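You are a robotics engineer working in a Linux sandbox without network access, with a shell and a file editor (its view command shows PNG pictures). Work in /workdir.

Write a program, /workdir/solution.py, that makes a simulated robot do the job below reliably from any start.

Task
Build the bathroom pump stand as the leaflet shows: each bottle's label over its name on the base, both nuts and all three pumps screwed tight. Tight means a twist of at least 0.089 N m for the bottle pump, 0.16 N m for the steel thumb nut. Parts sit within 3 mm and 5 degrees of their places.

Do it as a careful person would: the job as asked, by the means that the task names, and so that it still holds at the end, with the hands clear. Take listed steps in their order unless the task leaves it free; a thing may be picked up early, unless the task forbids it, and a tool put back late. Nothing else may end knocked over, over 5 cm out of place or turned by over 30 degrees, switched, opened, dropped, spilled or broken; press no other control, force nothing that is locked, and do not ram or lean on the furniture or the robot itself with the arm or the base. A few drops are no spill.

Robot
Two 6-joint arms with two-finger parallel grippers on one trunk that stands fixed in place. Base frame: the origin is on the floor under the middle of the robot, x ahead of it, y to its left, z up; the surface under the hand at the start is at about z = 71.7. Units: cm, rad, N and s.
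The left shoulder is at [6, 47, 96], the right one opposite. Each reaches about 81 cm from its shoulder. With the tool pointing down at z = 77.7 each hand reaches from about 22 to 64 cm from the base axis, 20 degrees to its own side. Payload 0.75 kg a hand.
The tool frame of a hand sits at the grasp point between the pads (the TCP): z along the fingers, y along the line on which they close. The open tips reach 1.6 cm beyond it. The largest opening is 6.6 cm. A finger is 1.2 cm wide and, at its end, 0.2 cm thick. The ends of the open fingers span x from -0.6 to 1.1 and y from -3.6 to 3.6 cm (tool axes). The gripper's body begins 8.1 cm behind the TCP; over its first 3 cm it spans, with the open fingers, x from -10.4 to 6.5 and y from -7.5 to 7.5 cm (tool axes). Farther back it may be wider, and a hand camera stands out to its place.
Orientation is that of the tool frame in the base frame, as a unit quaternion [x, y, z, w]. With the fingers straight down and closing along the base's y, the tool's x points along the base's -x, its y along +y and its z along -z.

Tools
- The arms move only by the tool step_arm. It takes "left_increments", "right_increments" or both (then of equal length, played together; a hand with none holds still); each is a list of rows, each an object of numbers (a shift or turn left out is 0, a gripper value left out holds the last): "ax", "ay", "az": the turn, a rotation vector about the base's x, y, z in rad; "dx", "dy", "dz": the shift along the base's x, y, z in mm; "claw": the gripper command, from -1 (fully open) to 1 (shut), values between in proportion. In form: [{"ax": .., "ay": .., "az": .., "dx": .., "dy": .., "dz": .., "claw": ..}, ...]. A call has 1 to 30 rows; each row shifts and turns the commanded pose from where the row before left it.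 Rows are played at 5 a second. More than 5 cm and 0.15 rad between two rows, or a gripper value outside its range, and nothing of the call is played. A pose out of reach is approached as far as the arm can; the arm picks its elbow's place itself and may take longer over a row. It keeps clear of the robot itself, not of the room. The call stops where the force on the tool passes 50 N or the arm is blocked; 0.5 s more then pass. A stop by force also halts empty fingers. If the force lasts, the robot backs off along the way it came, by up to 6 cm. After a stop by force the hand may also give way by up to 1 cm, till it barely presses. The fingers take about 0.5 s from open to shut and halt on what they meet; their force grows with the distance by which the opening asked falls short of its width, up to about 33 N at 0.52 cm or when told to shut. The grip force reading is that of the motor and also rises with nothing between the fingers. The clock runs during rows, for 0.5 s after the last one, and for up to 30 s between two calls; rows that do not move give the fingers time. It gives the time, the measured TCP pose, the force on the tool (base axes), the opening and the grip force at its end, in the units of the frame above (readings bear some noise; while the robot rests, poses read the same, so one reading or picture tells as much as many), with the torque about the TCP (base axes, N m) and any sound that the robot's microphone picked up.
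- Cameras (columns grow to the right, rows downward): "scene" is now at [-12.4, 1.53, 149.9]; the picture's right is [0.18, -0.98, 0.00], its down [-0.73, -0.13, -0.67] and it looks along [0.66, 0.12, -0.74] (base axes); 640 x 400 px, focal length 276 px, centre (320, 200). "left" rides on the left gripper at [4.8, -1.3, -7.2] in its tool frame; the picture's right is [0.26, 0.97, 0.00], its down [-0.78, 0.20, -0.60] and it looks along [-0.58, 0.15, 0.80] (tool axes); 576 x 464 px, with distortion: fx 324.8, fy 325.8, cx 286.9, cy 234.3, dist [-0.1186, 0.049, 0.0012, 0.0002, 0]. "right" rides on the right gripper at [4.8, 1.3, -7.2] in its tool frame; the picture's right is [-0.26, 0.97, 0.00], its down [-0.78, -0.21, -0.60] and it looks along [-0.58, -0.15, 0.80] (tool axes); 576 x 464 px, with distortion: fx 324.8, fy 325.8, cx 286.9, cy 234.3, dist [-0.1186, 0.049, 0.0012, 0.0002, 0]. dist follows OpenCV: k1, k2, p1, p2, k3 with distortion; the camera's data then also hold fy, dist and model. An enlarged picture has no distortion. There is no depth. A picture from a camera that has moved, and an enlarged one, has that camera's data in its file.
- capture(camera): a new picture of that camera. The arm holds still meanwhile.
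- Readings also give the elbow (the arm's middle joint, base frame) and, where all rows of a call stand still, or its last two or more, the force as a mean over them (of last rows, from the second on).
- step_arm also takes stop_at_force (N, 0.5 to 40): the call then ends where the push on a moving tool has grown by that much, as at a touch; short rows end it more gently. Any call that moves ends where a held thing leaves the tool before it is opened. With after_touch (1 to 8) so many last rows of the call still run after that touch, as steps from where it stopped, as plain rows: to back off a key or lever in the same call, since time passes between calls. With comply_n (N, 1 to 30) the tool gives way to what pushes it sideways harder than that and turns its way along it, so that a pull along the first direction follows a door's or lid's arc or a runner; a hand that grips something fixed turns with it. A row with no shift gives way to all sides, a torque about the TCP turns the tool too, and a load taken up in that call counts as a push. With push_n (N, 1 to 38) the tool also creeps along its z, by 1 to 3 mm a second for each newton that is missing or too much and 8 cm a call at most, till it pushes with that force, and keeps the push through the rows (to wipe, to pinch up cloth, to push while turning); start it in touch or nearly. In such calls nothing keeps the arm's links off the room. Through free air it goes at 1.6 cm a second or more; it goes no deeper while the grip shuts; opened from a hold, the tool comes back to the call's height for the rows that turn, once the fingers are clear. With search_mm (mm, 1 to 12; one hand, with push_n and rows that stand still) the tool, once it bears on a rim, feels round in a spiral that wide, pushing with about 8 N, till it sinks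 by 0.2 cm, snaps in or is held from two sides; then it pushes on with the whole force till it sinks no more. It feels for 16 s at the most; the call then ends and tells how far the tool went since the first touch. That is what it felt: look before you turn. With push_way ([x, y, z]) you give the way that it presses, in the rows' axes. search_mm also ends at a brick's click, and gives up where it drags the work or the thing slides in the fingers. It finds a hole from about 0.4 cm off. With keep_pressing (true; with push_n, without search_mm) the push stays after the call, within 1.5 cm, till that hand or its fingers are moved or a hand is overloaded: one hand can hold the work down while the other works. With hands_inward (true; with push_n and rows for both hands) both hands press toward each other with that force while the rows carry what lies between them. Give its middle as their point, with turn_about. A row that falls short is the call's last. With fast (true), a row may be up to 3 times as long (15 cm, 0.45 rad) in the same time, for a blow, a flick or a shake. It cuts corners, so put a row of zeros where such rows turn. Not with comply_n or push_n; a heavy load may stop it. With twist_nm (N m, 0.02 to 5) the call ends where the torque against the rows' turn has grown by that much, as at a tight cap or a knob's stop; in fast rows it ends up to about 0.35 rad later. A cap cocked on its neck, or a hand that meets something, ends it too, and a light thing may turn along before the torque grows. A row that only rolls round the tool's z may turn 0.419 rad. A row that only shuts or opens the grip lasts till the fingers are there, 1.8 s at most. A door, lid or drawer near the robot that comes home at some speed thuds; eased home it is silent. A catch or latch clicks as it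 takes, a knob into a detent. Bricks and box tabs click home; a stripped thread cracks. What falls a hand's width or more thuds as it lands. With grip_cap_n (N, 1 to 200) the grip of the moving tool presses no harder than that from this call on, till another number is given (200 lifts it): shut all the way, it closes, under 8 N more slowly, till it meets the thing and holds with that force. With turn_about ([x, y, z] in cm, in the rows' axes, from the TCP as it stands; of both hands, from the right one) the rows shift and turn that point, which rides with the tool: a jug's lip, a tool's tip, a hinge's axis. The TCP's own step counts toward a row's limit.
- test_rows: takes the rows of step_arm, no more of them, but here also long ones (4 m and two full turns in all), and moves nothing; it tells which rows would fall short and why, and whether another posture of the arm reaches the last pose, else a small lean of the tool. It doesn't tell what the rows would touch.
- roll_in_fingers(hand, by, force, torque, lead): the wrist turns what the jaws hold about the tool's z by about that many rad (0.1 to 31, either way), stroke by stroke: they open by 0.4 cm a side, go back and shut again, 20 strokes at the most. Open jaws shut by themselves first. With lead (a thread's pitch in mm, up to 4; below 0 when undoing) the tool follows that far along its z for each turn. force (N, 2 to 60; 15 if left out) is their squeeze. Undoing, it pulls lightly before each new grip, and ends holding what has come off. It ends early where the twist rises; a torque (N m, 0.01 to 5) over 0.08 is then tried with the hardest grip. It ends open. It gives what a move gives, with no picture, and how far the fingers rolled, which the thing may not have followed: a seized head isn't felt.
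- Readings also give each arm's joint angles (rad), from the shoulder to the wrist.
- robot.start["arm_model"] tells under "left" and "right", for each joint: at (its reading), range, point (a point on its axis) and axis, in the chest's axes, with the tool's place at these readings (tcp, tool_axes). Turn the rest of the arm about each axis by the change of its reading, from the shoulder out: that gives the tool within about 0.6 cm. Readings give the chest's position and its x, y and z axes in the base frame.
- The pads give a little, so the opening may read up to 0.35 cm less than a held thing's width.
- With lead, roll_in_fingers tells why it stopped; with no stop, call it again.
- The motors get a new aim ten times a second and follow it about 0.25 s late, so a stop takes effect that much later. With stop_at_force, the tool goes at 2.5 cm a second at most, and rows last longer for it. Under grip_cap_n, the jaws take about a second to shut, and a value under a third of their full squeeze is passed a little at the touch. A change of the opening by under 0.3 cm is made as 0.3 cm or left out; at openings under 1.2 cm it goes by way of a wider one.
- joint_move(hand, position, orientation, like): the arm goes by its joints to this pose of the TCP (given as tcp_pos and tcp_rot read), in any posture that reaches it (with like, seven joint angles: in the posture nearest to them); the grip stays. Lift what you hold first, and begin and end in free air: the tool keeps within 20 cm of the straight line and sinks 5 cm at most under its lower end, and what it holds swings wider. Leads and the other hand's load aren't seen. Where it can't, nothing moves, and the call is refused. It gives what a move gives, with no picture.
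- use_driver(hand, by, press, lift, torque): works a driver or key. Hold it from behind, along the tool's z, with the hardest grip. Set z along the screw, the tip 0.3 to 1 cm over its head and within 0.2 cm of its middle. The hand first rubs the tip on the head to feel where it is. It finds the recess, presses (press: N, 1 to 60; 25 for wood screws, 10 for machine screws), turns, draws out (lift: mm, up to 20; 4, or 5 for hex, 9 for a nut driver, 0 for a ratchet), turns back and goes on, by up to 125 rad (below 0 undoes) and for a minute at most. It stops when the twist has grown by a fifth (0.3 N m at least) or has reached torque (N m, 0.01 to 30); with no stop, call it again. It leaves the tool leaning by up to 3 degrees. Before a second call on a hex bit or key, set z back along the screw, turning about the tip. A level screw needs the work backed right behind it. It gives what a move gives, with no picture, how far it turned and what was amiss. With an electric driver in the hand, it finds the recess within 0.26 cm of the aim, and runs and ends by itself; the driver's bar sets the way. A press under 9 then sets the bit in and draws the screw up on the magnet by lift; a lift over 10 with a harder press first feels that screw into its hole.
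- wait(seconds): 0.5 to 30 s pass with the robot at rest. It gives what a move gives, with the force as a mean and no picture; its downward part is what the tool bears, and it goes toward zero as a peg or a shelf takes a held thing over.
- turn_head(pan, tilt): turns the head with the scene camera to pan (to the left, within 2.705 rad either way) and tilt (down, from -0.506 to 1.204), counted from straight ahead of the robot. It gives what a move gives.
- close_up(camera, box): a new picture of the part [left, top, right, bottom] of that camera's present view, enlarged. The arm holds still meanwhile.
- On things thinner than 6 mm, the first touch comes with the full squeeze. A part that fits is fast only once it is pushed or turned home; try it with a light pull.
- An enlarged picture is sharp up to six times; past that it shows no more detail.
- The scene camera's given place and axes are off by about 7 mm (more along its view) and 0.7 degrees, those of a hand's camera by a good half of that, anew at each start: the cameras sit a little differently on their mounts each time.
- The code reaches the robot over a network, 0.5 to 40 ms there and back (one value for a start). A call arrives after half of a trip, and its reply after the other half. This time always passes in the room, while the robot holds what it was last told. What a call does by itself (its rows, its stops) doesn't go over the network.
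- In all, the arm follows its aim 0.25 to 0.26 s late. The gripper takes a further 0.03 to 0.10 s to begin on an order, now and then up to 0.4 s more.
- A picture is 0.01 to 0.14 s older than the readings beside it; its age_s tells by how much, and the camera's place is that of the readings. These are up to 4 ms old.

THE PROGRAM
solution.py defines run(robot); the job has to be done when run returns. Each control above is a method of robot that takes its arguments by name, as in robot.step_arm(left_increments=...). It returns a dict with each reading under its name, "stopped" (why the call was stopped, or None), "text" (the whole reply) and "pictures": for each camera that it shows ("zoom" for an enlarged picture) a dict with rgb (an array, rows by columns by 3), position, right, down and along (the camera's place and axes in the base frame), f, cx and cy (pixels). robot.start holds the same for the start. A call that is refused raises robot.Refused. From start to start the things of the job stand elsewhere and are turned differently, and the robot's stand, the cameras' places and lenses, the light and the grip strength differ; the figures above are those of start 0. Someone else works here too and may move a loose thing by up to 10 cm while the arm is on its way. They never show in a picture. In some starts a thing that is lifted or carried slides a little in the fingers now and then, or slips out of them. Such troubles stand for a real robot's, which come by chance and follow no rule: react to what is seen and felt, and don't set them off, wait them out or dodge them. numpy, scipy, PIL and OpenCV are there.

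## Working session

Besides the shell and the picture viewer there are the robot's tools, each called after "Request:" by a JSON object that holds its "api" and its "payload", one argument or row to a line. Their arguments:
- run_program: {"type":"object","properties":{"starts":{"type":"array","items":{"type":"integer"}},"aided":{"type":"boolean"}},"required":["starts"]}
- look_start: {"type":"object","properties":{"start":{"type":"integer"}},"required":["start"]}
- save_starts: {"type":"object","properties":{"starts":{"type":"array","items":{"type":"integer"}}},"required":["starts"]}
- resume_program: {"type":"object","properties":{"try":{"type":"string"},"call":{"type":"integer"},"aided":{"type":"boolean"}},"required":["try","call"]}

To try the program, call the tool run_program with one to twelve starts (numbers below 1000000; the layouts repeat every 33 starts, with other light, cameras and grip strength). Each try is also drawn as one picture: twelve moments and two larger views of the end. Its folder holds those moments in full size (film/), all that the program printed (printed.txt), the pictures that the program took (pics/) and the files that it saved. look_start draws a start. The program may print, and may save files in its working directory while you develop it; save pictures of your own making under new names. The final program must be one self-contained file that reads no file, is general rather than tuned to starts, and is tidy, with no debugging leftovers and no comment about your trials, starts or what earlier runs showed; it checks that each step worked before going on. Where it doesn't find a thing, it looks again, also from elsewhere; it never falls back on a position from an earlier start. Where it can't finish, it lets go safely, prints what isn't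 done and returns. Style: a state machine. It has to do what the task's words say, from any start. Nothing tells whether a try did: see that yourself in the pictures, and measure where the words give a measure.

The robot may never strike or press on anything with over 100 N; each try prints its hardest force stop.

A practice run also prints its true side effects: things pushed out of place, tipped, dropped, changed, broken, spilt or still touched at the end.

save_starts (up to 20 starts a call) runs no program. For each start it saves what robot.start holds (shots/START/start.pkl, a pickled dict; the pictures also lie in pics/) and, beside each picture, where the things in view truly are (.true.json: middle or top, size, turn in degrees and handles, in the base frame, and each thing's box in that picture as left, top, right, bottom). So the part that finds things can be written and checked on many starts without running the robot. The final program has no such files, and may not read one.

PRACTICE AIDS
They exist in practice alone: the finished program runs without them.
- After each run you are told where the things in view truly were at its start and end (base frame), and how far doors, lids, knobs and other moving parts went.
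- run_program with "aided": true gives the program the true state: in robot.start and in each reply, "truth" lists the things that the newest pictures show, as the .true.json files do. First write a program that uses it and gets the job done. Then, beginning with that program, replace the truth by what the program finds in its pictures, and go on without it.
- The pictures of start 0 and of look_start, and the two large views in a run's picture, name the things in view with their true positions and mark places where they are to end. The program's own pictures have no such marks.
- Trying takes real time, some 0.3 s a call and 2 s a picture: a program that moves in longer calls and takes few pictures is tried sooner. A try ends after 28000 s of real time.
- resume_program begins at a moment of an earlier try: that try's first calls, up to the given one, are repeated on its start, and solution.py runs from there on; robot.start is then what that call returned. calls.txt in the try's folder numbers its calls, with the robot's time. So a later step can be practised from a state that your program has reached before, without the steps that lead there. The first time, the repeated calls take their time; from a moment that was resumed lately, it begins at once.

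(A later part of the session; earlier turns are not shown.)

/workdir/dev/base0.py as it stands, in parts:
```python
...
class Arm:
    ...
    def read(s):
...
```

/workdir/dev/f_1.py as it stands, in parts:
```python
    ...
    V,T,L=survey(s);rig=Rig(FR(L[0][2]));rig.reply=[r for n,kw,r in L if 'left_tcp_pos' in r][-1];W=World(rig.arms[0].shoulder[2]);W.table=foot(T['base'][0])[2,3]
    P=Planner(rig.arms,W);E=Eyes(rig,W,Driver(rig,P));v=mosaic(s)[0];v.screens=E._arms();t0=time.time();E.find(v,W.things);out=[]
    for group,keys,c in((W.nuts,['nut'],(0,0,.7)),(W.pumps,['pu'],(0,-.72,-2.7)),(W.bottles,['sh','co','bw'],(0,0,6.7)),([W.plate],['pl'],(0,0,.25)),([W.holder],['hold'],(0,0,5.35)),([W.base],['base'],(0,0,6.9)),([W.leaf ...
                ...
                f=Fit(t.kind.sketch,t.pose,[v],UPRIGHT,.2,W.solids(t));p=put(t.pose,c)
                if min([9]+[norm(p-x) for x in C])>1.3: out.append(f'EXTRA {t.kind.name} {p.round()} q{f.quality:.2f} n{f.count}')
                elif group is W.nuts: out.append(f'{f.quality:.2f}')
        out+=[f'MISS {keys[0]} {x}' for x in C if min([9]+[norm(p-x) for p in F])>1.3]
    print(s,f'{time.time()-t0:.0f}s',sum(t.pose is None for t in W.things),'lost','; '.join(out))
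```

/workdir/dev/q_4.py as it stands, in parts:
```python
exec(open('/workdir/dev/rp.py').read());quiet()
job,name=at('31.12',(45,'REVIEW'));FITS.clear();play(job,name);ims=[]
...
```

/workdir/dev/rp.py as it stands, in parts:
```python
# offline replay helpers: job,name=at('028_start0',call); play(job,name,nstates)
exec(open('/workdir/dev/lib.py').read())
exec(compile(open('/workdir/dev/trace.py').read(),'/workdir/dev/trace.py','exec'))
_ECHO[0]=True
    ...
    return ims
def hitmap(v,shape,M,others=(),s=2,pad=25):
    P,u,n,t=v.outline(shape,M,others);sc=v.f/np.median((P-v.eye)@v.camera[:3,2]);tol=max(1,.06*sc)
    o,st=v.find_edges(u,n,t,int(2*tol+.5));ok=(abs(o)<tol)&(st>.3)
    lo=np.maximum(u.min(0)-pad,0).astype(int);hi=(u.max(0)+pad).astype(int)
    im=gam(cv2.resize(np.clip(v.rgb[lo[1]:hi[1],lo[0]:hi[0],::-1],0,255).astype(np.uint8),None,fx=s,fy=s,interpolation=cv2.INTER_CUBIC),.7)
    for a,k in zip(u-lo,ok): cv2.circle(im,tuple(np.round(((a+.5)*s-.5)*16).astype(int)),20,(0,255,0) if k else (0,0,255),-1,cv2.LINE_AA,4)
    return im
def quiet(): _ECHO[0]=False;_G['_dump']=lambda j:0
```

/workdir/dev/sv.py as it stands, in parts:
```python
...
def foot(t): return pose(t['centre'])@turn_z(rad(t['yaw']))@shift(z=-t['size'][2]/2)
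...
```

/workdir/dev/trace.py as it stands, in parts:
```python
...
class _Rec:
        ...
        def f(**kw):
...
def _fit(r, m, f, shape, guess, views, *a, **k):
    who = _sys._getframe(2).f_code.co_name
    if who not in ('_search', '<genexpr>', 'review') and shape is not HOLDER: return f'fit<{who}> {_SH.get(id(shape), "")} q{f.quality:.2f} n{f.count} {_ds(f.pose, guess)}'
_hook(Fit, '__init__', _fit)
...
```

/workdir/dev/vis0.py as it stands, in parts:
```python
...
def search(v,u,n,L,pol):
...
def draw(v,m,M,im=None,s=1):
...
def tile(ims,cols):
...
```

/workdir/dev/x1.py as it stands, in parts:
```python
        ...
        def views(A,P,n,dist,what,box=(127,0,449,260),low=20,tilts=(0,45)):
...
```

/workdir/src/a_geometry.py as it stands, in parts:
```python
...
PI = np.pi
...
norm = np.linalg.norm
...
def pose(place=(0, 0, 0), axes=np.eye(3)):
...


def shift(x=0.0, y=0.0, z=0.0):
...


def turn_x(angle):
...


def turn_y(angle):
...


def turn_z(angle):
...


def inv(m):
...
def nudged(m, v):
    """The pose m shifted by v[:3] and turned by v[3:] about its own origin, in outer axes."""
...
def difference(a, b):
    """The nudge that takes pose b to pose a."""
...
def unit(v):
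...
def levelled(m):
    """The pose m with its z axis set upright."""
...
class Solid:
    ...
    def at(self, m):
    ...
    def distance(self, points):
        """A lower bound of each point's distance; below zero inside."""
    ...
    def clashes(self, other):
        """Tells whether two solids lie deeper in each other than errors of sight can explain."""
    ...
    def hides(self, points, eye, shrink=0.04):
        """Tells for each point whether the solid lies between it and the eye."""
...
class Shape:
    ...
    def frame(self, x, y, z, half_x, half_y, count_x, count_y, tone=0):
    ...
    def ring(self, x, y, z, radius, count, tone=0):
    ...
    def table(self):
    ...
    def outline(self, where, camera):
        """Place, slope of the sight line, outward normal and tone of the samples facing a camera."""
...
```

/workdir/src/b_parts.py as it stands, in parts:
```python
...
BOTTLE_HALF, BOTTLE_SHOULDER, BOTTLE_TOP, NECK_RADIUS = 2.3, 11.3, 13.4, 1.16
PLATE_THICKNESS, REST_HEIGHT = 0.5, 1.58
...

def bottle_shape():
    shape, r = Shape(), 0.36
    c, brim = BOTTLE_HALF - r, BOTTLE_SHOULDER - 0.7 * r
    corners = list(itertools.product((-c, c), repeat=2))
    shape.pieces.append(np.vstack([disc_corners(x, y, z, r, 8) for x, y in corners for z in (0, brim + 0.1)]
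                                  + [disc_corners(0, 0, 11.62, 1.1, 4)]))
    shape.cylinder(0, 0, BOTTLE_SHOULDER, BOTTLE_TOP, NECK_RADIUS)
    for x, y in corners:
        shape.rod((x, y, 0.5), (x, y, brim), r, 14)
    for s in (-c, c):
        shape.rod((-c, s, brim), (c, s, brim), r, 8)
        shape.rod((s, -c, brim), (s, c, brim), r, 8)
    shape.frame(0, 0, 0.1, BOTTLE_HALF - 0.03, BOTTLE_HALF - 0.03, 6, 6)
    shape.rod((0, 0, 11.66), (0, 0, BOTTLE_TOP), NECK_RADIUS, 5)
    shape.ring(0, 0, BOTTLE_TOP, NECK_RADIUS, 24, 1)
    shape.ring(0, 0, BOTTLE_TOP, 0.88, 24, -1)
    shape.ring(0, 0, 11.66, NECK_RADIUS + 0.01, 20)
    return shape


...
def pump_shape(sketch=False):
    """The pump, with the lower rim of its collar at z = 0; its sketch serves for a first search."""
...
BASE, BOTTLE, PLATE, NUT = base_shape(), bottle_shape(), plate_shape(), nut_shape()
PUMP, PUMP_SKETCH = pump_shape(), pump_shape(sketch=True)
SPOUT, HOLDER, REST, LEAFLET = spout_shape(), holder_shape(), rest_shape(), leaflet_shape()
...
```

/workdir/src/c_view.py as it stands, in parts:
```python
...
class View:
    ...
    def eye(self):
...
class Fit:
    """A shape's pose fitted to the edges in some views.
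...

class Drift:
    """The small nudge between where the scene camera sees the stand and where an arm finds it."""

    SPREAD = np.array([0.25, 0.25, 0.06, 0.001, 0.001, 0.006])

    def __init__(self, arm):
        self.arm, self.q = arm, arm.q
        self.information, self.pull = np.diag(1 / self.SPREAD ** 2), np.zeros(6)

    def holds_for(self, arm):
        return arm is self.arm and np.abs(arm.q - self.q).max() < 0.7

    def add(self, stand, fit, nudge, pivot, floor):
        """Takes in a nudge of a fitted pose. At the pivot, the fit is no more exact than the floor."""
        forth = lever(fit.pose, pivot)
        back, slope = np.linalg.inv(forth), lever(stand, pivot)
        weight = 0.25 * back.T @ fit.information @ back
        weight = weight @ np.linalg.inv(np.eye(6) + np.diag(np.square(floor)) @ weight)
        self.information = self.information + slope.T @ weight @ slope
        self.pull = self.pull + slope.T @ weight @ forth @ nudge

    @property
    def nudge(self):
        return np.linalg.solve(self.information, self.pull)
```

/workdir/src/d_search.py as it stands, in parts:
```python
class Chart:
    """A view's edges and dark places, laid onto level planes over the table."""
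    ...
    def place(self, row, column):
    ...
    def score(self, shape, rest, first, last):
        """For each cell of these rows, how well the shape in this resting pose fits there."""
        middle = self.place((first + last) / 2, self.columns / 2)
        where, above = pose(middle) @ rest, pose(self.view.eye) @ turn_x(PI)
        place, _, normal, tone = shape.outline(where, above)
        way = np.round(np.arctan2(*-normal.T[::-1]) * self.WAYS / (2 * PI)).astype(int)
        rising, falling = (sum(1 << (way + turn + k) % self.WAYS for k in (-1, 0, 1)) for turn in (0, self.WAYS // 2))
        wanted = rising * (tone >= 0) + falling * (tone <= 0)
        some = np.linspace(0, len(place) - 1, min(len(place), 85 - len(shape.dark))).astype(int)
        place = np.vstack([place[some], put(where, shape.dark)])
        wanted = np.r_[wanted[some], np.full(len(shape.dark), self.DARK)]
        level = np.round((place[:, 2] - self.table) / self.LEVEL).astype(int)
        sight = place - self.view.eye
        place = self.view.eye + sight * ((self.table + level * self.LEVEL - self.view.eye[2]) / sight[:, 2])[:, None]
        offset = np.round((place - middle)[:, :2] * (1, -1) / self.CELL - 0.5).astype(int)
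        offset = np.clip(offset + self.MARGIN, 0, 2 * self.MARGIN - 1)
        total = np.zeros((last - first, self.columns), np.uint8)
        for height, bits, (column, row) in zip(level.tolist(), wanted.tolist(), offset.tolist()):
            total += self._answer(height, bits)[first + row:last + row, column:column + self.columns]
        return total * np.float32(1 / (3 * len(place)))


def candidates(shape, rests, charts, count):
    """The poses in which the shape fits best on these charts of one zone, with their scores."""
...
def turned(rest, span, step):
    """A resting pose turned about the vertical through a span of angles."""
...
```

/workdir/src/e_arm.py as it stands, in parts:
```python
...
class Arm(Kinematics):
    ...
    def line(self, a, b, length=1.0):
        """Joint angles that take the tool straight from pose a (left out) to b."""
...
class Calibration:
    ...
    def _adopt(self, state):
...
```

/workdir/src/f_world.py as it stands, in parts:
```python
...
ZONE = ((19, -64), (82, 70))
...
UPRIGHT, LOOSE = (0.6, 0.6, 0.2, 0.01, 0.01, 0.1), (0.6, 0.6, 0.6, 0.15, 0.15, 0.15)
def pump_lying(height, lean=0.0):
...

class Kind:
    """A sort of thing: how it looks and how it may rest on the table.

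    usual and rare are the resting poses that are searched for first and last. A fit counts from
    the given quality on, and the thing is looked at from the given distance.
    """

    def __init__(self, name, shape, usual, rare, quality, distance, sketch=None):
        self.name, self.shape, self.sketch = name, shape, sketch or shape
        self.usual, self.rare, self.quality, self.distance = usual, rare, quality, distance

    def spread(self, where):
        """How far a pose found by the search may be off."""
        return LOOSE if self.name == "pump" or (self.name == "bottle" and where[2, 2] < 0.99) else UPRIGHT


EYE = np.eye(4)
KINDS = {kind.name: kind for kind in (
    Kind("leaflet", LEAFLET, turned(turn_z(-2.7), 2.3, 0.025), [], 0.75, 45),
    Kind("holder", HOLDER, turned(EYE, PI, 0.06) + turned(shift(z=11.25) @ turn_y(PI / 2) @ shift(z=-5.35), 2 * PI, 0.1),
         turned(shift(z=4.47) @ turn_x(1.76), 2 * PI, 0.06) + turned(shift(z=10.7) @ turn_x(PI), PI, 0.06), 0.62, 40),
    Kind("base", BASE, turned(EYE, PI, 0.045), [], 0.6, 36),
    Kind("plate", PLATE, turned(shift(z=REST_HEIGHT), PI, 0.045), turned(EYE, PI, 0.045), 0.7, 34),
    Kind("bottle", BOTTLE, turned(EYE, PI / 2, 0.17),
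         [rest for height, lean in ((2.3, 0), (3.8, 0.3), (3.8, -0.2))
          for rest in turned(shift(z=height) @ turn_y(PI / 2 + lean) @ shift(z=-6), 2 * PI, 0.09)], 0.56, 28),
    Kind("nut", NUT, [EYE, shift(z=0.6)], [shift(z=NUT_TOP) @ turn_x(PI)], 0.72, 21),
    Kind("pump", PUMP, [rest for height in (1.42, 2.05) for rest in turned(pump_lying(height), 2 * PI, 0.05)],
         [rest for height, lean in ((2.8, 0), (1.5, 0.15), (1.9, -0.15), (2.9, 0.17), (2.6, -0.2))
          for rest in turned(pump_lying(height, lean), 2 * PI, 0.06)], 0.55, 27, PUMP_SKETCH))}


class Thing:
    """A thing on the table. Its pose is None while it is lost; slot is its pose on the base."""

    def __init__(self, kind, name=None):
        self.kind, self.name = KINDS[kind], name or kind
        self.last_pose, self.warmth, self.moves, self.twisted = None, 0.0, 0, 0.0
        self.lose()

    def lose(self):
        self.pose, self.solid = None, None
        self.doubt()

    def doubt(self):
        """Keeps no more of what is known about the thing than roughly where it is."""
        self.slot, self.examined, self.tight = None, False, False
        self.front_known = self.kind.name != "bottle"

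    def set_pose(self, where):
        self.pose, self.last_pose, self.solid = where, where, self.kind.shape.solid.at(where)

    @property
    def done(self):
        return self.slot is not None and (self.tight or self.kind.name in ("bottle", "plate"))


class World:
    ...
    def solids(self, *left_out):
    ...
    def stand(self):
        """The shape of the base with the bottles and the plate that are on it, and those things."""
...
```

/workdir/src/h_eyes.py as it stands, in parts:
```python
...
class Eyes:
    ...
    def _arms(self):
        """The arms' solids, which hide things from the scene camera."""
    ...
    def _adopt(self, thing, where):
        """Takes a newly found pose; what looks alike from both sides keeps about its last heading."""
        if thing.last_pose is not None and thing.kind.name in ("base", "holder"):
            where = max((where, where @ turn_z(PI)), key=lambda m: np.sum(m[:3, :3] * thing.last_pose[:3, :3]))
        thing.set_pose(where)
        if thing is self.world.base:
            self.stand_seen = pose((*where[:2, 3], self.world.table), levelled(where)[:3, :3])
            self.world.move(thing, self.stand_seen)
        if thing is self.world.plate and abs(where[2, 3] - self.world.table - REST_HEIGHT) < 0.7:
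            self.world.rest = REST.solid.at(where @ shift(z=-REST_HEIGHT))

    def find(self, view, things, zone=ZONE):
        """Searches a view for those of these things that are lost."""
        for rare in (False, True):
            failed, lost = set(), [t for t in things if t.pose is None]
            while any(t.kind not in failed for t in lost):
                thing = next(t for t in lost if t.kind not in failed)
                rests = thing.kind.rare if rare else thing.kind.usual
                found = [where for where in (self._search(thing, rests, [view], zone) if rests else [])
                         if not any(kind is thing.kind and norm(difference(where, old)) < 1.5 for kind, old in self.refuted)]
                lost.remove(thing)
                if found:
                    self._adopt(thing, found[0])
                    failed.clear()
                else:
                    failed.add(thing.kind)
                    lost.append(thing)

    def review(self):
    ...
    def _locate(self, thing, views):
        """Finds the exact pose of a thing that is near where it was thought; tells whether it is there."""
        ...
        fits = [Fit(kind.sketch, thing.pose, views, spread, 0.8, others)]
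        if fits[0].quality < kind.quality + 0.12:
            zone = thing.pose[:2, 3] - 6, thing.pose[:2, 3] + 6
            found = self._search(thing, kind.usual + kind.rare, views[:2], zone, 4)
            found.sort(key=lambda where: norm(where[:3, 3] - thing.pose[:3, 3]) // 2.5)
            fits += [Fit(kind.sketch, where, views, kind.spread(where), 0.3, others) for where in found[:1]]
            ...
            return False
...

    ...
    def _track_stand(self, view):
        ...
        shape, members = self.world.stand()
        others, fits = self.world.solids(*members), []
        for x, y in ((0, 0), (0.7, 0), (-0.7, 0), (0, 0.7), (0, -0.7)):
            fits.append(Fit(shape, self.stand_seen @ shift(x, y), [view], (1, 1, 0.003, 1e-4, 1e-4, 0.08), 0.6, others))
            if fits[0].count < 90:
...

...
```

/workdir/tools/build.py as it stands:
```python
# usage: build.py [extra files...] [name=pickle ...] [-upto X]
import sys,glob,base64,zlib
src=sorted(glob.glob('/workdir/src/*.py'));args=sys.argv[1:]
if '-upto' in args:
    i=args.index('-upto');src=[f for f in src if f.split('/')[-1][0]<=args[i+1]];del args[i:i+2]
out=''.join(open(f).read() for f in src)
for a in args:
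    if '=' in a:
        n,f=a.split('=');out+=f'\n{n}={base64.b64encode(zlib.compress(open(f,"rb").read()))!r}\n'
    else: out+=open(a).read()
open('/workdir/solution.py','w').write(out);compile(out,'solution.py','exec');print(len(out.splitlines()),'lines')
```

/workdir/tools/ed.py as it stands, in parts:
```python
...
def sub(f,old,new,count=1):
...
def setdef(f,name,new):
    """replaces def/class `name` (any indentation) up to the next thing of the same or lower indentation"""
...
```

View /workdir/v/a.png

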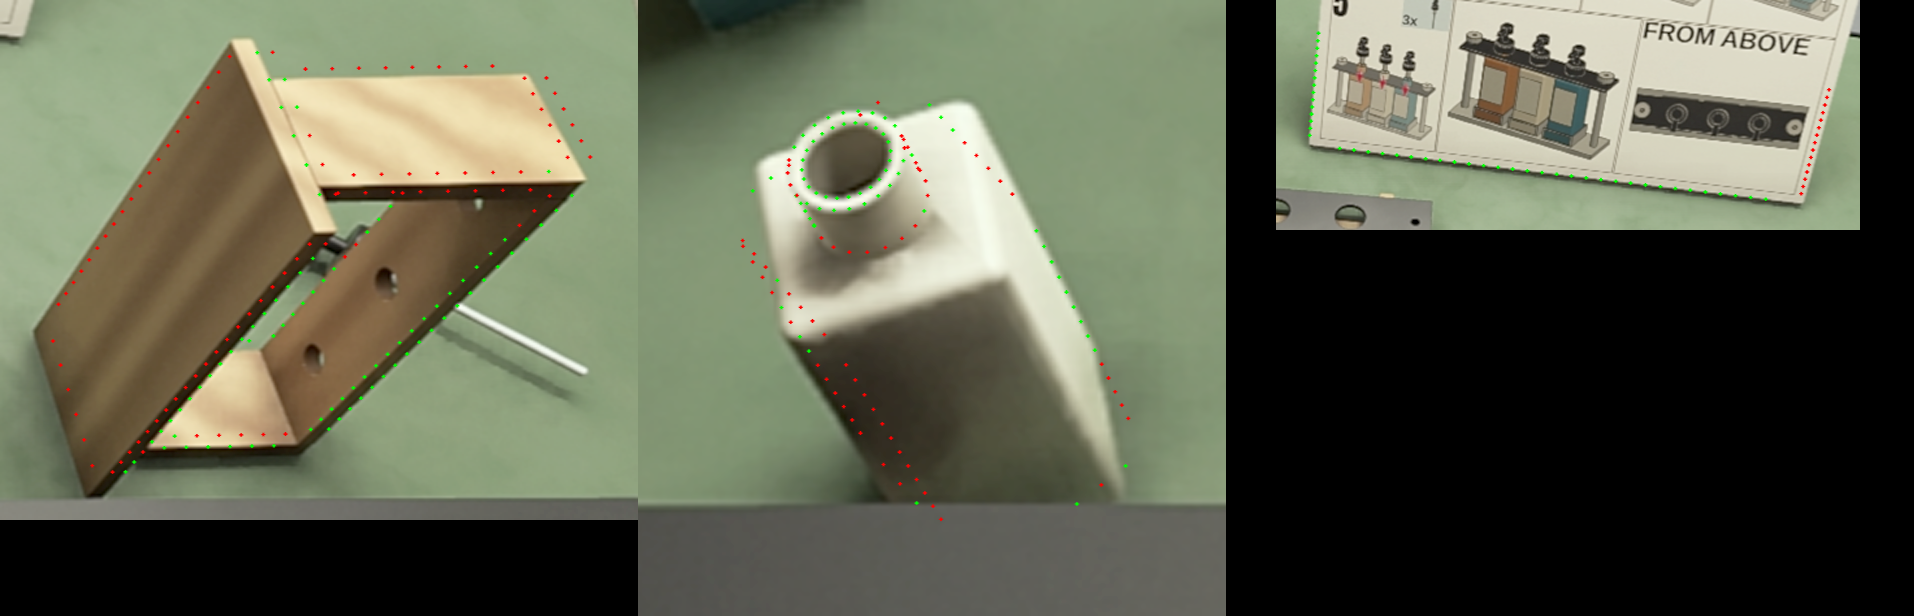

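```bash
cd /workdir && cat > /tmp/e3.py <<'E'
exec(open('/workdir/tools/ed.py').read())
sub('c','''class Drift:''','''def refitted(fit, shape, views, spread, others):
    """The best of a fit and of others that start a little beside it."""
    turn = 0.5 / norm(shape.solid.at(fit.pose).points[:, :2].std(0))
    for step in np.diag([0.35, 0.35, 0, 0, 0, turn])[[0, 1, 5]].tolist() + [np.r_[0.5 * unit(views[0].eye - fit.pose[:3, 3]), 0, 0, 0]]:
        starts = [nudged(fit.pose, s * np.array(step)) for s in (-1, 1) if fit.quality < 0.85]
        fit = max([fit] + [Fit(shape, start, views, spread, 0.4, others) for start in starts],
                  key=lambda f: f.quality * min(f.count, 0.8 * fit.count))
    return fit


class Drift:''')
sub('c','''        place, _, normal, tone = shape.outline(where, above)
''','''        place, _, normal, tone = shape.outline(where, above)
        if not len(place) or place[:, 2].max() > self.view.eye[2] - 2:
            return np.zeros((last - first, self.columns), np.float32)
''')
setdef('f','Kind','''
class Kind:
    """A sort of thing: how it looks and how it may rest on the table.

    rests holds groups of resting poses, the likeliest first. A fit counts from the given quality
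    on, and the thing is looked at from the given distance.
    """

    def __init__(self, name, shape, quality, distance, *rests, sketch=None):
        self.name, self.shape, self.sketch = name, shape, sketch or shape
        self.quality, self.distance, self.rests = quality, distance, rests

    def spread(self, where):
        """How far a pose found by the search may be off."""
        return LOOSE if self.name == "pump" or (self.name == "bottle" and where[2, 2] < 0.99) else UPRIGHT
''')
s=open('/workdir/src/f_world.py').read()
a=s.index('KINDS = {');b=s.index('class Thing:')
s=s[:a]+'''KINDS = {kind.name: kind for kind in (
    Kind("leaflet", LEAFLET, 0.68, 45, turned(turn_z(-2.7), 2.3, 0.025)),
    Kind("holder", HOLDER, 0.62, 40,
         turned(EYE, PI, 0.06) + turned(shift(z=11.25) @ turn_y(PI / 2) @ shift(z=-5.35), 2 * PI, 0.1),
         turned(shift(z=4.47) @ turn_x(1.76), 2 * PI, 0.06) + turned(shift(z=10.7) @ turn_x(PI), PI, 0.06)),
    Kind("base", BASE, 0.6, 36, turned(EYE, PI, 0.045)),
    Kind("plate", PLATE, 0.7, 34, turned(shift(z=REST_HEIGHT), PI, 0.045), turned(EYE, PI, 0.045)),
    Kind("bottle", BOTTLE, 0.56, 28, turned(EYE, PI / 2, 0.17),
         [rest for height, lean in ((2.3, 0), (3.8, 0.3), (3.8, -0.2))
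          for rest in turned(shift(z=height) @ turn_y(PI / 2 + lean) @ shift(z=-6), 2 * PI, 0.09)]),
    Kind("nut", NUT, 0.74, 21, [EYE], [shift(z=0.6)]),
    Kind("pump", PUMP, 0.58, 27, [rest for height in (1.42, 2.05) for rest in turned(pump_lying(height), 2 * PI, 0.05)],
         [rest for height, lean in ((2.8, 0), (1.5, 0.15), (1.9, -0.15), (2.9, 0.17), (2.6, -0.2))
          for rest in turned(pump_lying(height, lean), 2 * PI, 0.06)], sketch=PUMP_SKETCH))}


'''+s[b:]
open('/workdir/src/f_world.py','w').write(s)
setdef('h','_search','''
    def _search(self, thing, rests, views, zone, count=8, demand=1.0):
        """Fits the thing wherever the views suggest it; gives the credible poses, the best first."""
        kind, world = thing.kind, self.world
        shape, members = world.stand() if thing is world.base else (kind.sketch, [thing])
        others = world.solids(*members, *(world.mounted if thing is world.base else []))
        rivals = [t for t in world.things if t.solid and t not in members and t.slot is None
                  and {t.kind.name, kind.name} != {"nut", "pump"}]
        twins, found = [t for t in rivals if t.kind is kind and thing in world.pumps], []
        fits = [(score, Fit(shape, where, views, kind.spread(where), 0.5, others))
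                for score, where in candidates(shape, rests, [Chart(v, zone, world.table, others) for v in views], count)]
        for rank, (score, fit) in enumerate(sorted(fits, key=lambda pair: -pair[0] - pair[1].quality)):
            if rank < 3 and not found and fit.quality > 0.3:
                fit = refitted(fit, shape, views, kind.spread(fit.pose), others)
            shown = fit.count / max(1, sum(len(shape.outline(fit.pose, view.camera)[0]) for view in views))
            solid = shape.solid.at(fit.pose)
            if (fit.quality > demand * kind.quality + 0.2 * max(0, 0.7 - shown) and shown > 0.3
                    and not any(solid.clashes(t.solid) for t in rivals)
                    and not any(solid.hides(t.solid.cores, views[0].eye).mean() > 0.45 for t in twins)
                    and not any(old is kind and norm(difference(fit.pose, where)) < 1.5 for old, where in self.refuted)):
                found.append((score + fit.quality, fit.pose))
        return [where for _, where in sorted(found, key=lambda pair: -pair[0])]
''')
setdef('h','find','''
    def find(self, view, things, zone=ZONE):
        """Searches a view for those of these things that are lost; at last a weak likeness does for large ones."""
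        large = [t for t in things if t not in self.world.nuts + self.world.pumps]
        for group, demand, sought in ((0, 1.0, large), (0, 0.8, large), (0, 1.0, things), (1, 1.0, things)):
            failed, lost = set(), [t for t in sought if t.pose is None and group < len(t.kind.rests)]
            while any(t.kind not in failed for t in lost):
                thing = next(t for t in lost if t.kind not in failed)
                found = self._search(thing, thing.kind.rests[group], [view], zone, demand=demand)
                lost.remove(thing)
                if found:
                    self._adopt(thing, found[0])
                    failed.clear()
                else:
                    failed.add(thing.kind)
                    lost.append(thing)
''')
sub('h','''        if fits[0].quality < kind.quality + 0.12:
            zone = thing.pose[:2, 3] - 6, thing.pose[:2, 3] + 6
            found = self._search(thing, kind.usual + kind.rare, views[:2], zone, 4)
''','''        for rests in kind.rests:
            if max(fit.quality for fit in fits) > kind.quality + 0.12:
                break
            found = self._search(thing, rests, views[:2], (thing.pose[:2, 3] - 6, thing.pose[:2, 3] + 6), 4, 0.85)
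''')
sub('dev/f_1.py',"v.screens=E._arms();","v.screens=E._arms();rg=np.random.default_rng(s+int(os.environ.get('SEED',0)));B=foot(T['base'][0]);G=nudged(B,np.r_[0,0,0,rg.normal(0,.007,3)])@inv(B);v.camera=G@v.camera;")
sub('dev/f_1.py',">1.3: out.append(f'EXTRA",">1.8: out.append(f'EXTRA")
sub('dev/f_1.py',"for p in F])>1.3]","for p in F])>1.8]")
sub('dev/f_1.py',"elif group is W.nuts: out.append(f'{f.quality:.2f}')","elif f.quality<t.kind.quality+.08: out.append(f'{t.kind.name}{f.quality:.2f}')")
sub('dev/trace.py',"who not in ('_search',","who not in ('_search', 'refitted', '<listcomp>',")
E
python3 /tmp/e3.py; export OMP_NUM_THREADS=1; (python3 dev/f_1.py 0 1 2 3 4 5 6 7 8 9 > /tmp/a.txt 2>&1 &  python3 dev/f_1.py 10 11 12 13 14 15 16 17 18 19 > /tmp/b.txt 2>&1; wait); cat /tmp/a.txt /tmp/b.txt
```

```text
0 6s 2 lost 0.97; 0.97; MISS pu [57.9, -25.5, 74.0]; MISS pu [56.2, -11.7, 73.1]
1 6s 0 lost 0.85; 0.92; MISS nut [29.6, -20.6, 71.7]
2 6s 1 lost 0.90; 0.85; MISS pu [49.1, -52.3, 73.2]
3 5s 0 lost 0.95; 0.92
4 5s 0 lost 0.94; 0.91; EXTRA leaflet [76. 11. 85.] q1.00 n60
5 5s 0 lost 0.92; EXTRA nut [53.  3. 74.] q0.75 n48; MISS nut [55.5, -47.1, 73.3]
6 5s 0 lost 0.92; 0.90
7 5s 0 lost 0.77; 0.87; EXTRA holder [ 63. -22.  77.] q0.96 n208
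8 6s 1 lost 0.89; 0.72; MISS pu [52.0, -49.7, 74.1]
9 6s 2 lost 0.76; 0.74; MISS pu [58.2, -32.1, 72.8]
10 6s 1 lost 0.94; 0.92; EXTRA pump [ 31. -36.  73.] q0.96 n97; MISS pu [31.8, -37.1, 72.6]; MISS pu [62.9, -34.6, 72.6]; EXTRA leaflet [75.  0. 85.] q1.00 n55
11 6s 1 lost 0.95; 0.95; EXTRA pump [28. -4. 75.] q0.53 n98; MISS pu [70.1, -34.0, 74.2]; MISS sh [24.8, 19.2, 79.7]
12 6s 1 lost 0.81; EXTRA nut [47. -5. 72.] q0.86 n21; MISS nut [45.5, -28.5, 72.4]; MISS pu [32.6, -57.6, 73.2]
13 6s 1 lost 0.81; 0.75; MISS nut [22.6, 1.4, 73.1]; MISS pu [50.2, -17.5, 74.7]
14 6s 1 lost 0.90; 0.82; MISS pu [42.0, -18.0, 75.0]
15 7s 0 lost 0.94; 0.90; EXTRA pump [ 45. -63.  75.] q0.61 n99; MISS pu [55.3, -24.9, 72.6]
16 6s 2 lost 0.89; MISS nut [61.2, -21.8, 73.0]; MISS pu [60.1, -14.2, 73.8]
17 6s 1 lost 0.94; 0.87; EXTRA pump [48.  6. 73.] q0.57 n102; MISS pu [58.4, -26.3, 73.5]; MISS pu [47.8, 3.7, 72.7]
18 5s 1 lost 0.89; EXTRA pump [58. 12. 73.] q0.58 n100; MISS pu [69.3, -20.9, 72.5]
19 4s 0 lost 0.97; 0.89Traceback (most recent call last):
  File "/tmp/e3.py", line 13, in <module>
    sub('c','''        place, _, normal, tone = shape.outline(where, above)
    ~~~^^^^^^^^^^^^^^^^^^^^^^^^^^^^^^^^^^^^^^^^^^^^^^^^^^^^^^^^^^^^^^^^^^^^
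    ''','''        place, _, normal, tone = shape.outline(where, above)
    ^^^^^^^^^^^^^^^^^^^^^^^^^^^^^^^^^^^^^^^^^^^^^^^^^^^^^^^^^^^^^^^^^^^
            if not len(place) or place[:, 2].max() > self.view.eye[2] - 2:
            ^^^^^^^^^^^^^^^^^^^^^^^^^^^^^^^^^^^^^^^^^^^^^^^^^^^^^^^^^^^^^^
                return np.zeros((last - first, self.columns), np.float32)
                ^^^^^^^^^^^^^^^^^^^^^^^^^^^^^^^^^^^^^^^^^^^^^^^^^^^^^^^^^
    ''')
    ^^^^
  File "<string>", line 5, in sub
AssertionError: ('missing', 'c', '        place, _, normal, tone = shape.outline(where, above)\n')
```

```bash
cd /workdir && python3 - <<'E'
s=open('/tmp/e3.py').read()
a=s.index("sub('c','''class Drift");b=s.index("sub('c','''        place")
s=s[:a]+s[b:].replace("sub('c'","sub('d'",1)
exec(s)
E
export OMP_NUM_THREADS=1; (python3 dev/f_1.py 0 1 2 3 4 5 6 7 8 9 > /tmp/a.txt 2>&1 &  python3 dev/f_1.py 10 11 12 13 14 15 16 17 18 19 > /tmp/b.txt 2>&1; wait); cat /tmp/a.txt /tmp/b.txt
```

```text
0 6s 2 lost MISS pu [57.9, -25.5, 74.0]; MISS pu [56.2, -11.7, 73.1]
1 5s 0 lost nut0.77
2 5s 0 lost EXTRA pump [32. -1. 74.] q0.60 n100; MISS pu [49.1, -52.3, 73.2]
3 5s 0 lost 
4 5s 0 lost EXTRA leaflet [76. 12. 85.] q1.00 n60
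5 5s 0 lost 
6 5s 0 lost EXTRA pump [ 41. -42.  75.] q0.81 n99; EXTRA pump [ 49. -47.  75.] q0.63 n100; MISS pu [50.9, -47.4, 73.7]; MISS pu [42.7, -42.8, 73.7]
7 6s 1 lost nut0.71; nut0.80; MISS pu [67.5, -22.4, 73.4]; EXTRA holder [ 63. -22.  77.] q0.95 n209
8 6s 1 lost nut0.77; MISS pu [52.0, -49.7, 74.1]
9 6s 1 lost nut0.81; nut0.77; MISS pu [58.2, -32.1, 72.8]; EXTRA leaflet [81. 15. 85.] q0.95 n60
10 6s 1 lost MISS pu [62.9, -34.6, 72.6]; EXTRA leaflet [75.  0. 85.] q1.00 n55
11 5s 0 lost EXTRA pump [30. -6. 75.] q0.58 n99; MISS pu [70.1, -34.0, 74.2]
12 6s 1 lost MISS pu [32.6, -57.6, 73.2]; bottle0.59
13 8s 1 lost nut0.79; nut0.79; EXTRA pump [ 44. -34.  73.] q0.70 n91; MISS pu [50.2, -17.5, 74.7]; MISS pu [42.5, -33.0, 74.7]
14 7s 1 lost nut0.72; pump0.63; MISS pu [42.0, -18.0, 75.0]
15 7s 1 lost MISS pu [55.3, -24.9, 72.6]; EXTRA bottle [61. 41. 78.] q0.54 n123; EXTRA bottle [51. 41. 78.] q0.52 n145; MISS sh [36.9, 49.7, 73.5]; MISS sh [45.6, 30.7, 74.9]; EXTRA leaflet [80. 45. 84.] q0.84 n55; MISS leaf [62.2, 33.1, 84.4]
16 7s 1 lost EXTRA nut [49. 24. 73.] q0.81 n31; MISS nut [61.2, -21.8, 73.0]; MISS pu [60.1, -14.2, 73.8]
17 7s 1 lost pump0.65; MISS pu [58.4, -26.3, 73.5]
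18 6s 0 lost EXTRA nut [50. 13. 73.] q0.71 n48; EXTRA pump [58. 13. 73.] q0.62 n94; MISS pu [69.3, -20.9, 72.5]
19 5s 0 lost 
```

```bash
cd /workdir && cat > /tmp/e4.py <<'E'
exec(open('/workdir/tools/ed.py').read())
setdef('c','refitted','''
def refitted(fit, shape, views, spread, others):
    """A fit, or a clearly better one that starts a little beside it."""
    steps = np.diag([0.35, 0.35, 0, 0, 0, 0.5 / norm(shape.solid.at(fit.pose).points[:, :2].std(0))])[[0, 1, 5, 2]]
    steps[3, :3] = 0.4 * unit(views[0].eye - fit.pose[:3, 3])
    for step, sign in itertools.product(steps, (-1, 1)):
        if fit.quality < 0.8:
            other = Fit(shape, nudged(fit.pose, sign * step), views, spread, 0.4, others)
            fit = other if other.quality > fit.quality + 0.06 and other.count > 0.8 * fit.count else fit
    return fit
''')
sub('h','if rank < 3 and not found and fit.quality > 0.3:','if rank < 3 and fit.quality > 0.3:')
sub('h','((0, 1.0, large), (0, 0.8, large), (0, 1.0, things), (1, 1.0, things))','((0, 1, large), (1, 1, large), (0, 0.8, large), (0, 1, small), (1, 1, small))')
sub('h','''        large = [t for t in things if t not in self.world.nuts + self.world.pumps]
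''','''        small = [t for t in things if t in self.world.nuts + self.world.pumps]
        large = [t for t in things if t not in small]
''')
s=open('/workdir/dev/f_1.py').read()
s+='''    if os.environ.get('SHOW'):
        im=v.rgb[...,::-1].astype(np.uint8).copy()
        for t in W.things:
            if t.solid: draw(v,t.kind.sketch,t.pose,im)
        IMS=globals().get('IMS',[])+[im]+[tile([hitmap(v,BOTTLE,t.pose,W.solids(t),3,10) for t in W.bottles if t.solid],3)];cv2.imwrite('/workdir/v/a.png',tile(IMS,1))
'''
open('/workdir/dev/f_1.py','w').write(s)
E
python3 /tmp/e4.py; SHOW=1 OMP_NUM_THREADS=1 python3 dev/f_1.py 12 15
```

```text
12 6s 1 lost MISS pu [32.6, -57.6, 73.2]; bottle0.58Traceback (most recent call last):
  File "/workdir/dev/f_1.py", line 20, in <module>
    IMS=globals().get('IMS',[])+[im]+[tile([hitmap(v,BOTTLE,t.pose,W.solids(t),3,10) for t in W.bottles if t.solid],3)];cv2.imwrite('/workdir/v/a.png',tile(IMS,1))
                                            ^^^^^^
NameError: name 'hitmap' is not defined
```

View /workdir/v/a.png

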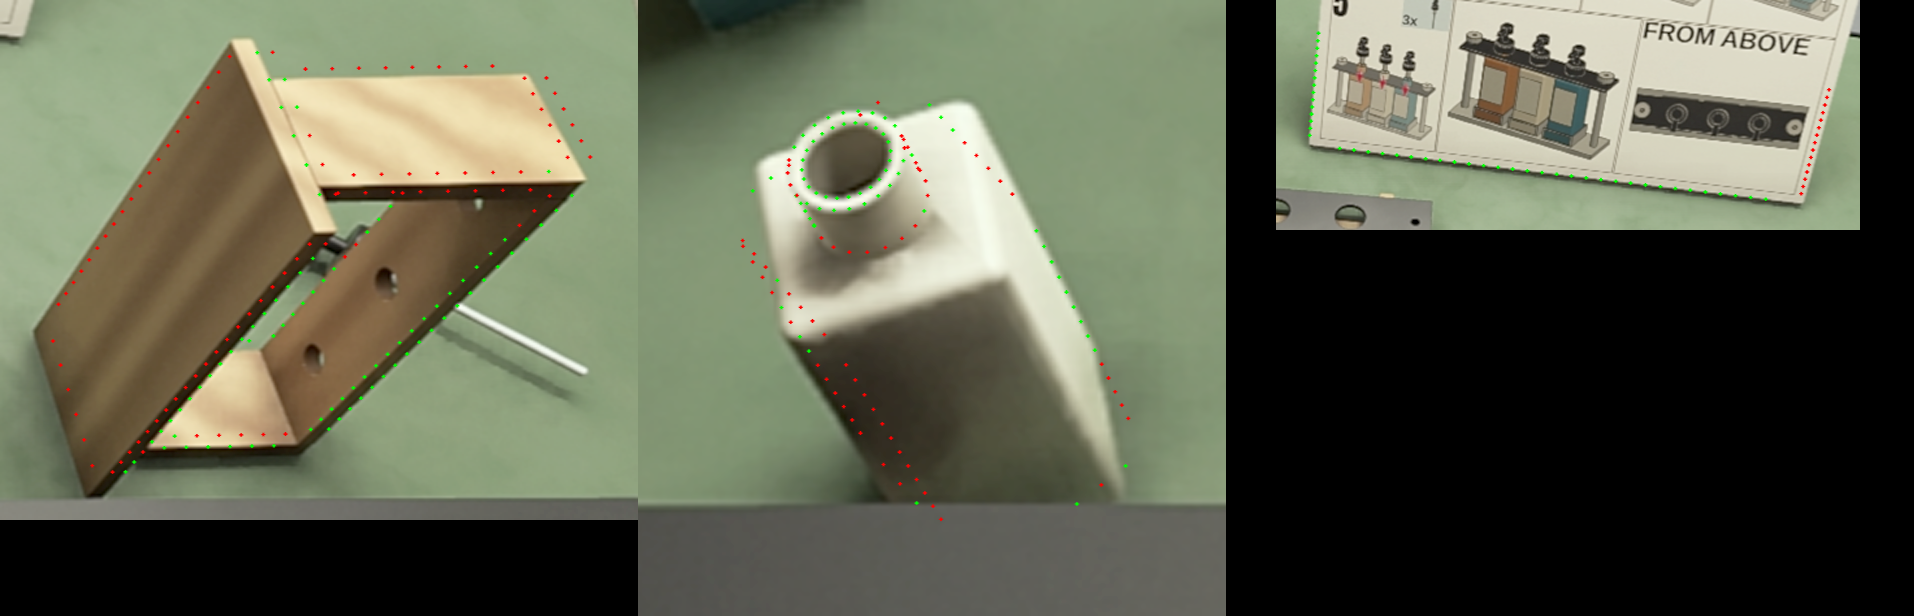

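```bash
cd /workdir && python3 - <<'E'
s=open('dev/rp.py').read();a=s.index('def hitmap');b=s.index('def quiet')
open('dev/lib.py','a').write(s[a:b]);open('dev/rp.py','w').write(s[:a]+s[b:])
E
SHOW=1 OMP_NUM_THREADS=1 python3 dev/f_1.py 12 15 && python3 -c "
import cv2;i=cv2.imread('/workdir/v/a.png');print(i.shape);cv2.imwrite('/workdir/v/a.png',cv2.resize(i,None,fx=.7,fy=.7,interpolation=cv2.INTER_AREA))"
```

```text
12 6s 1 lost MISS pu [32.6, -57.6, 73.2]; bottle0.58
15 8s 1 lost MISS pu [55.3, -24.9, 72.6]; EXTRA bottle [34. 47. 75.] q0.79 n82; MISS sh [36.9, 49.7, 73.5]
(2212, 1731, 3)
```

View /workdir/v/a.png

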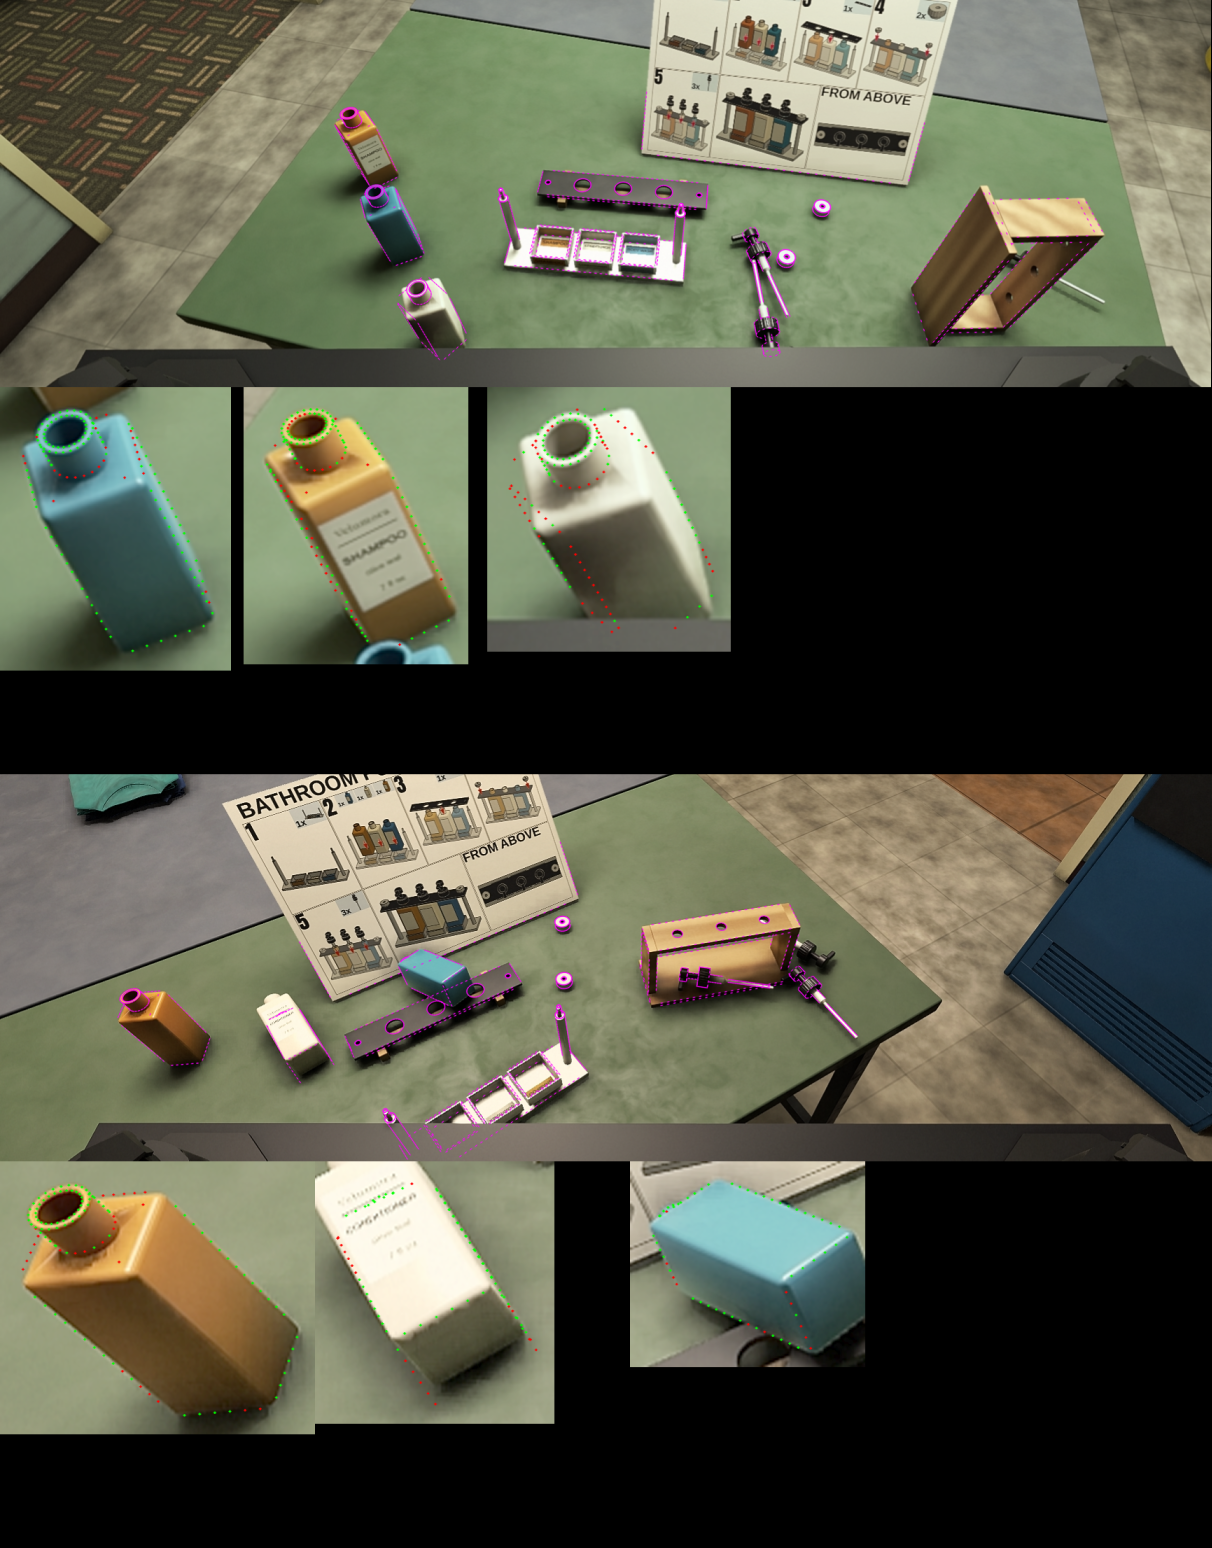

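```bash
cd /workdir && cat > /tmp/e5.py <<'E'
exec(open('/workdir/tools/ed.py').read())
sub('b','''def bottle_shape():
''','''def bottle_shape(creases=False):
    """The bottle; its rounded creases are too soft for a fit, but help a first search."""
''')
sub('b','''    shape.ring(0, 0, 11.66, NECK_RADIUS + 0.01, 20)
    return shape''','''    if creases:
        shape.frame(0, 0, BOTTLE_SHOULDER, 2.2, 2.2, 12, 12)
        for x, y in itertools.product((-2.2, 2.2), repeat=2):
            shape.line((x, y, 0.5), (x, y, brim), (x, y, 0), 12)
    return shape''')
sub('b','''PUMP, PUMP_SKETCH = pump_shape(), pump_shape(sketch=True)''','''PUMP, PUMP_SKETCH, CREASED_BOTTLE = pump_shape(), pump_shape(sketch=True), bottle_shape(creases=True)''')
sub('h','''        fits = [(score, Fit(shape, where, views, kind.spread(where), 0.5, others))
                for score, where in candidates(shape, rests, [Chart(v, zone, world.table, others) for v in views], count)]
''','''        charts = [Chart(view, zone, world.table, others) for view in views]
        fits = [(score, Fit(shape, where, views, kind.spread(where), 0.5, others))
                for score, where in candidates(CREASED_BOTTLE if shape is BOTTLE else shape, rests, charts, count)]
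''')
sub('f','Kind("bottle", BOTTLE, 0.56,','Kind("bottle", BOTTLE, 0.62,')
E
python3 /tmp/e5.py; cat > tools/f.sh <<'E'
export OMP_NUM_THREADS=1; (python3 dev/f_1.py 0 1 2 3 4 5 6 7 8 9 > /tmp/a.txt 2>&1 &  python3 dev/f_1.py 10 11 12 13 14 15 16 17 18 19 > /tmp/b.txt 2>&1; wait); cat /tmp/a.txt /tmp/b.txt
E
sh tools/f.sh
```

```text
0 6s 2 lost MISS pu [57.9, -25.5, 74.0]; MISS pu [56.2, -11.7, 73.1]
1 6s 0 lost nut0.74
2 7s 0 lost pump0.61
3 6s 0 lost 
4 6s 0 lost EXTRA leaflet [76. 12. 85.] q1.00 n60
5 6s 0 lost 
6 6s 0 lost EXTRA pump [ 41. -42.  75.] q0.81 n99; EXTRA pump [ 49. -47.  75.] q0.63 n100; MISS pu [50.9, -47.4, 73.7]; MISS pu [42.7, -42.8, 73.7]
7 8s 1 lost nut0.82; nut0.79; MISS pu [67.5, -22.4, 73.4]; EXTRA holder [ 63. -22.  77.] q0.95 n209
8 6s 0 lost nut0.77
9 7s 1 lost nut0.77; nut0.75; MISS pu [58.2, -32.1, 72.8]; EXTRA leaflet [81. 15. 85.] q0.95 n60
10 7s 1 lost pump0.65; MISS pu [62.9, -34.6, 72.6]; EXTRA leaflet [75.  0. 85.] q1.00 n55
11 6s 0 lost EXTRA pump [30. -6. 75.] q0.58 n99; MISS pu [70.1, -34.0, 74.2]
12 7s 1 lost MISS pu [32.6, -57.6, 73.2]
13 8s 1 lost nut0.77; nut0.78; MISS pu [50.2, -17.5, 74.7]
14 8s 1 lost nut0.77; pump0.63; pump0.63; MISS pu [42.0, -18.0, 75.0]
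15 9s 1 lost MISS pu [55.3, -24.9, 72.6]; EXTRA bottle [34. 47. 75.] q0.79 n82; MISS sh [36.9, 49.7, 73.5]
16 8s 2 lost MISS nut [61.2, -21.8, 73.0]; MISS pu [60.1, -14.2, 73.8]
17 6s 2 lost MISS pu [58.4, -26.3, 73.5]; MISS pu [47.8, 3.7, 72.7]
18 7s 1 lost EXTRA nut [50. 13. 73.] q0.71 n48; MISS pu [69.3, -20.9, 72.5]
19 5s 0 lost 
```

```bash
cd /workdir && cat > /tmp/e6.py <<'E'
exec(open('/workdir/tools/ed.py').read())
sub('h','''            self.stand_seen = pose((*where[:2, 3], self.world.table), levelled(where)[:3, :3])
''','''            self.stand_seen = levelled(where)
''')
sub('h','''        others, fits = self.world.solids(*members), []
''','''        others, fits = self.world.solids(*members), []
        last = shift(z=self.world.table - self.stand_seen[2, 3]) @ self.stand_seen
''')
sub('h','Fit(shape, self.stand_seen @ shift(x, y),','Fit(shape, last @ shift(x, y),')
E
python3 /tmp/e6.py; python3 tools/build.py dev/trace.py
```

```text
2689 lines
```

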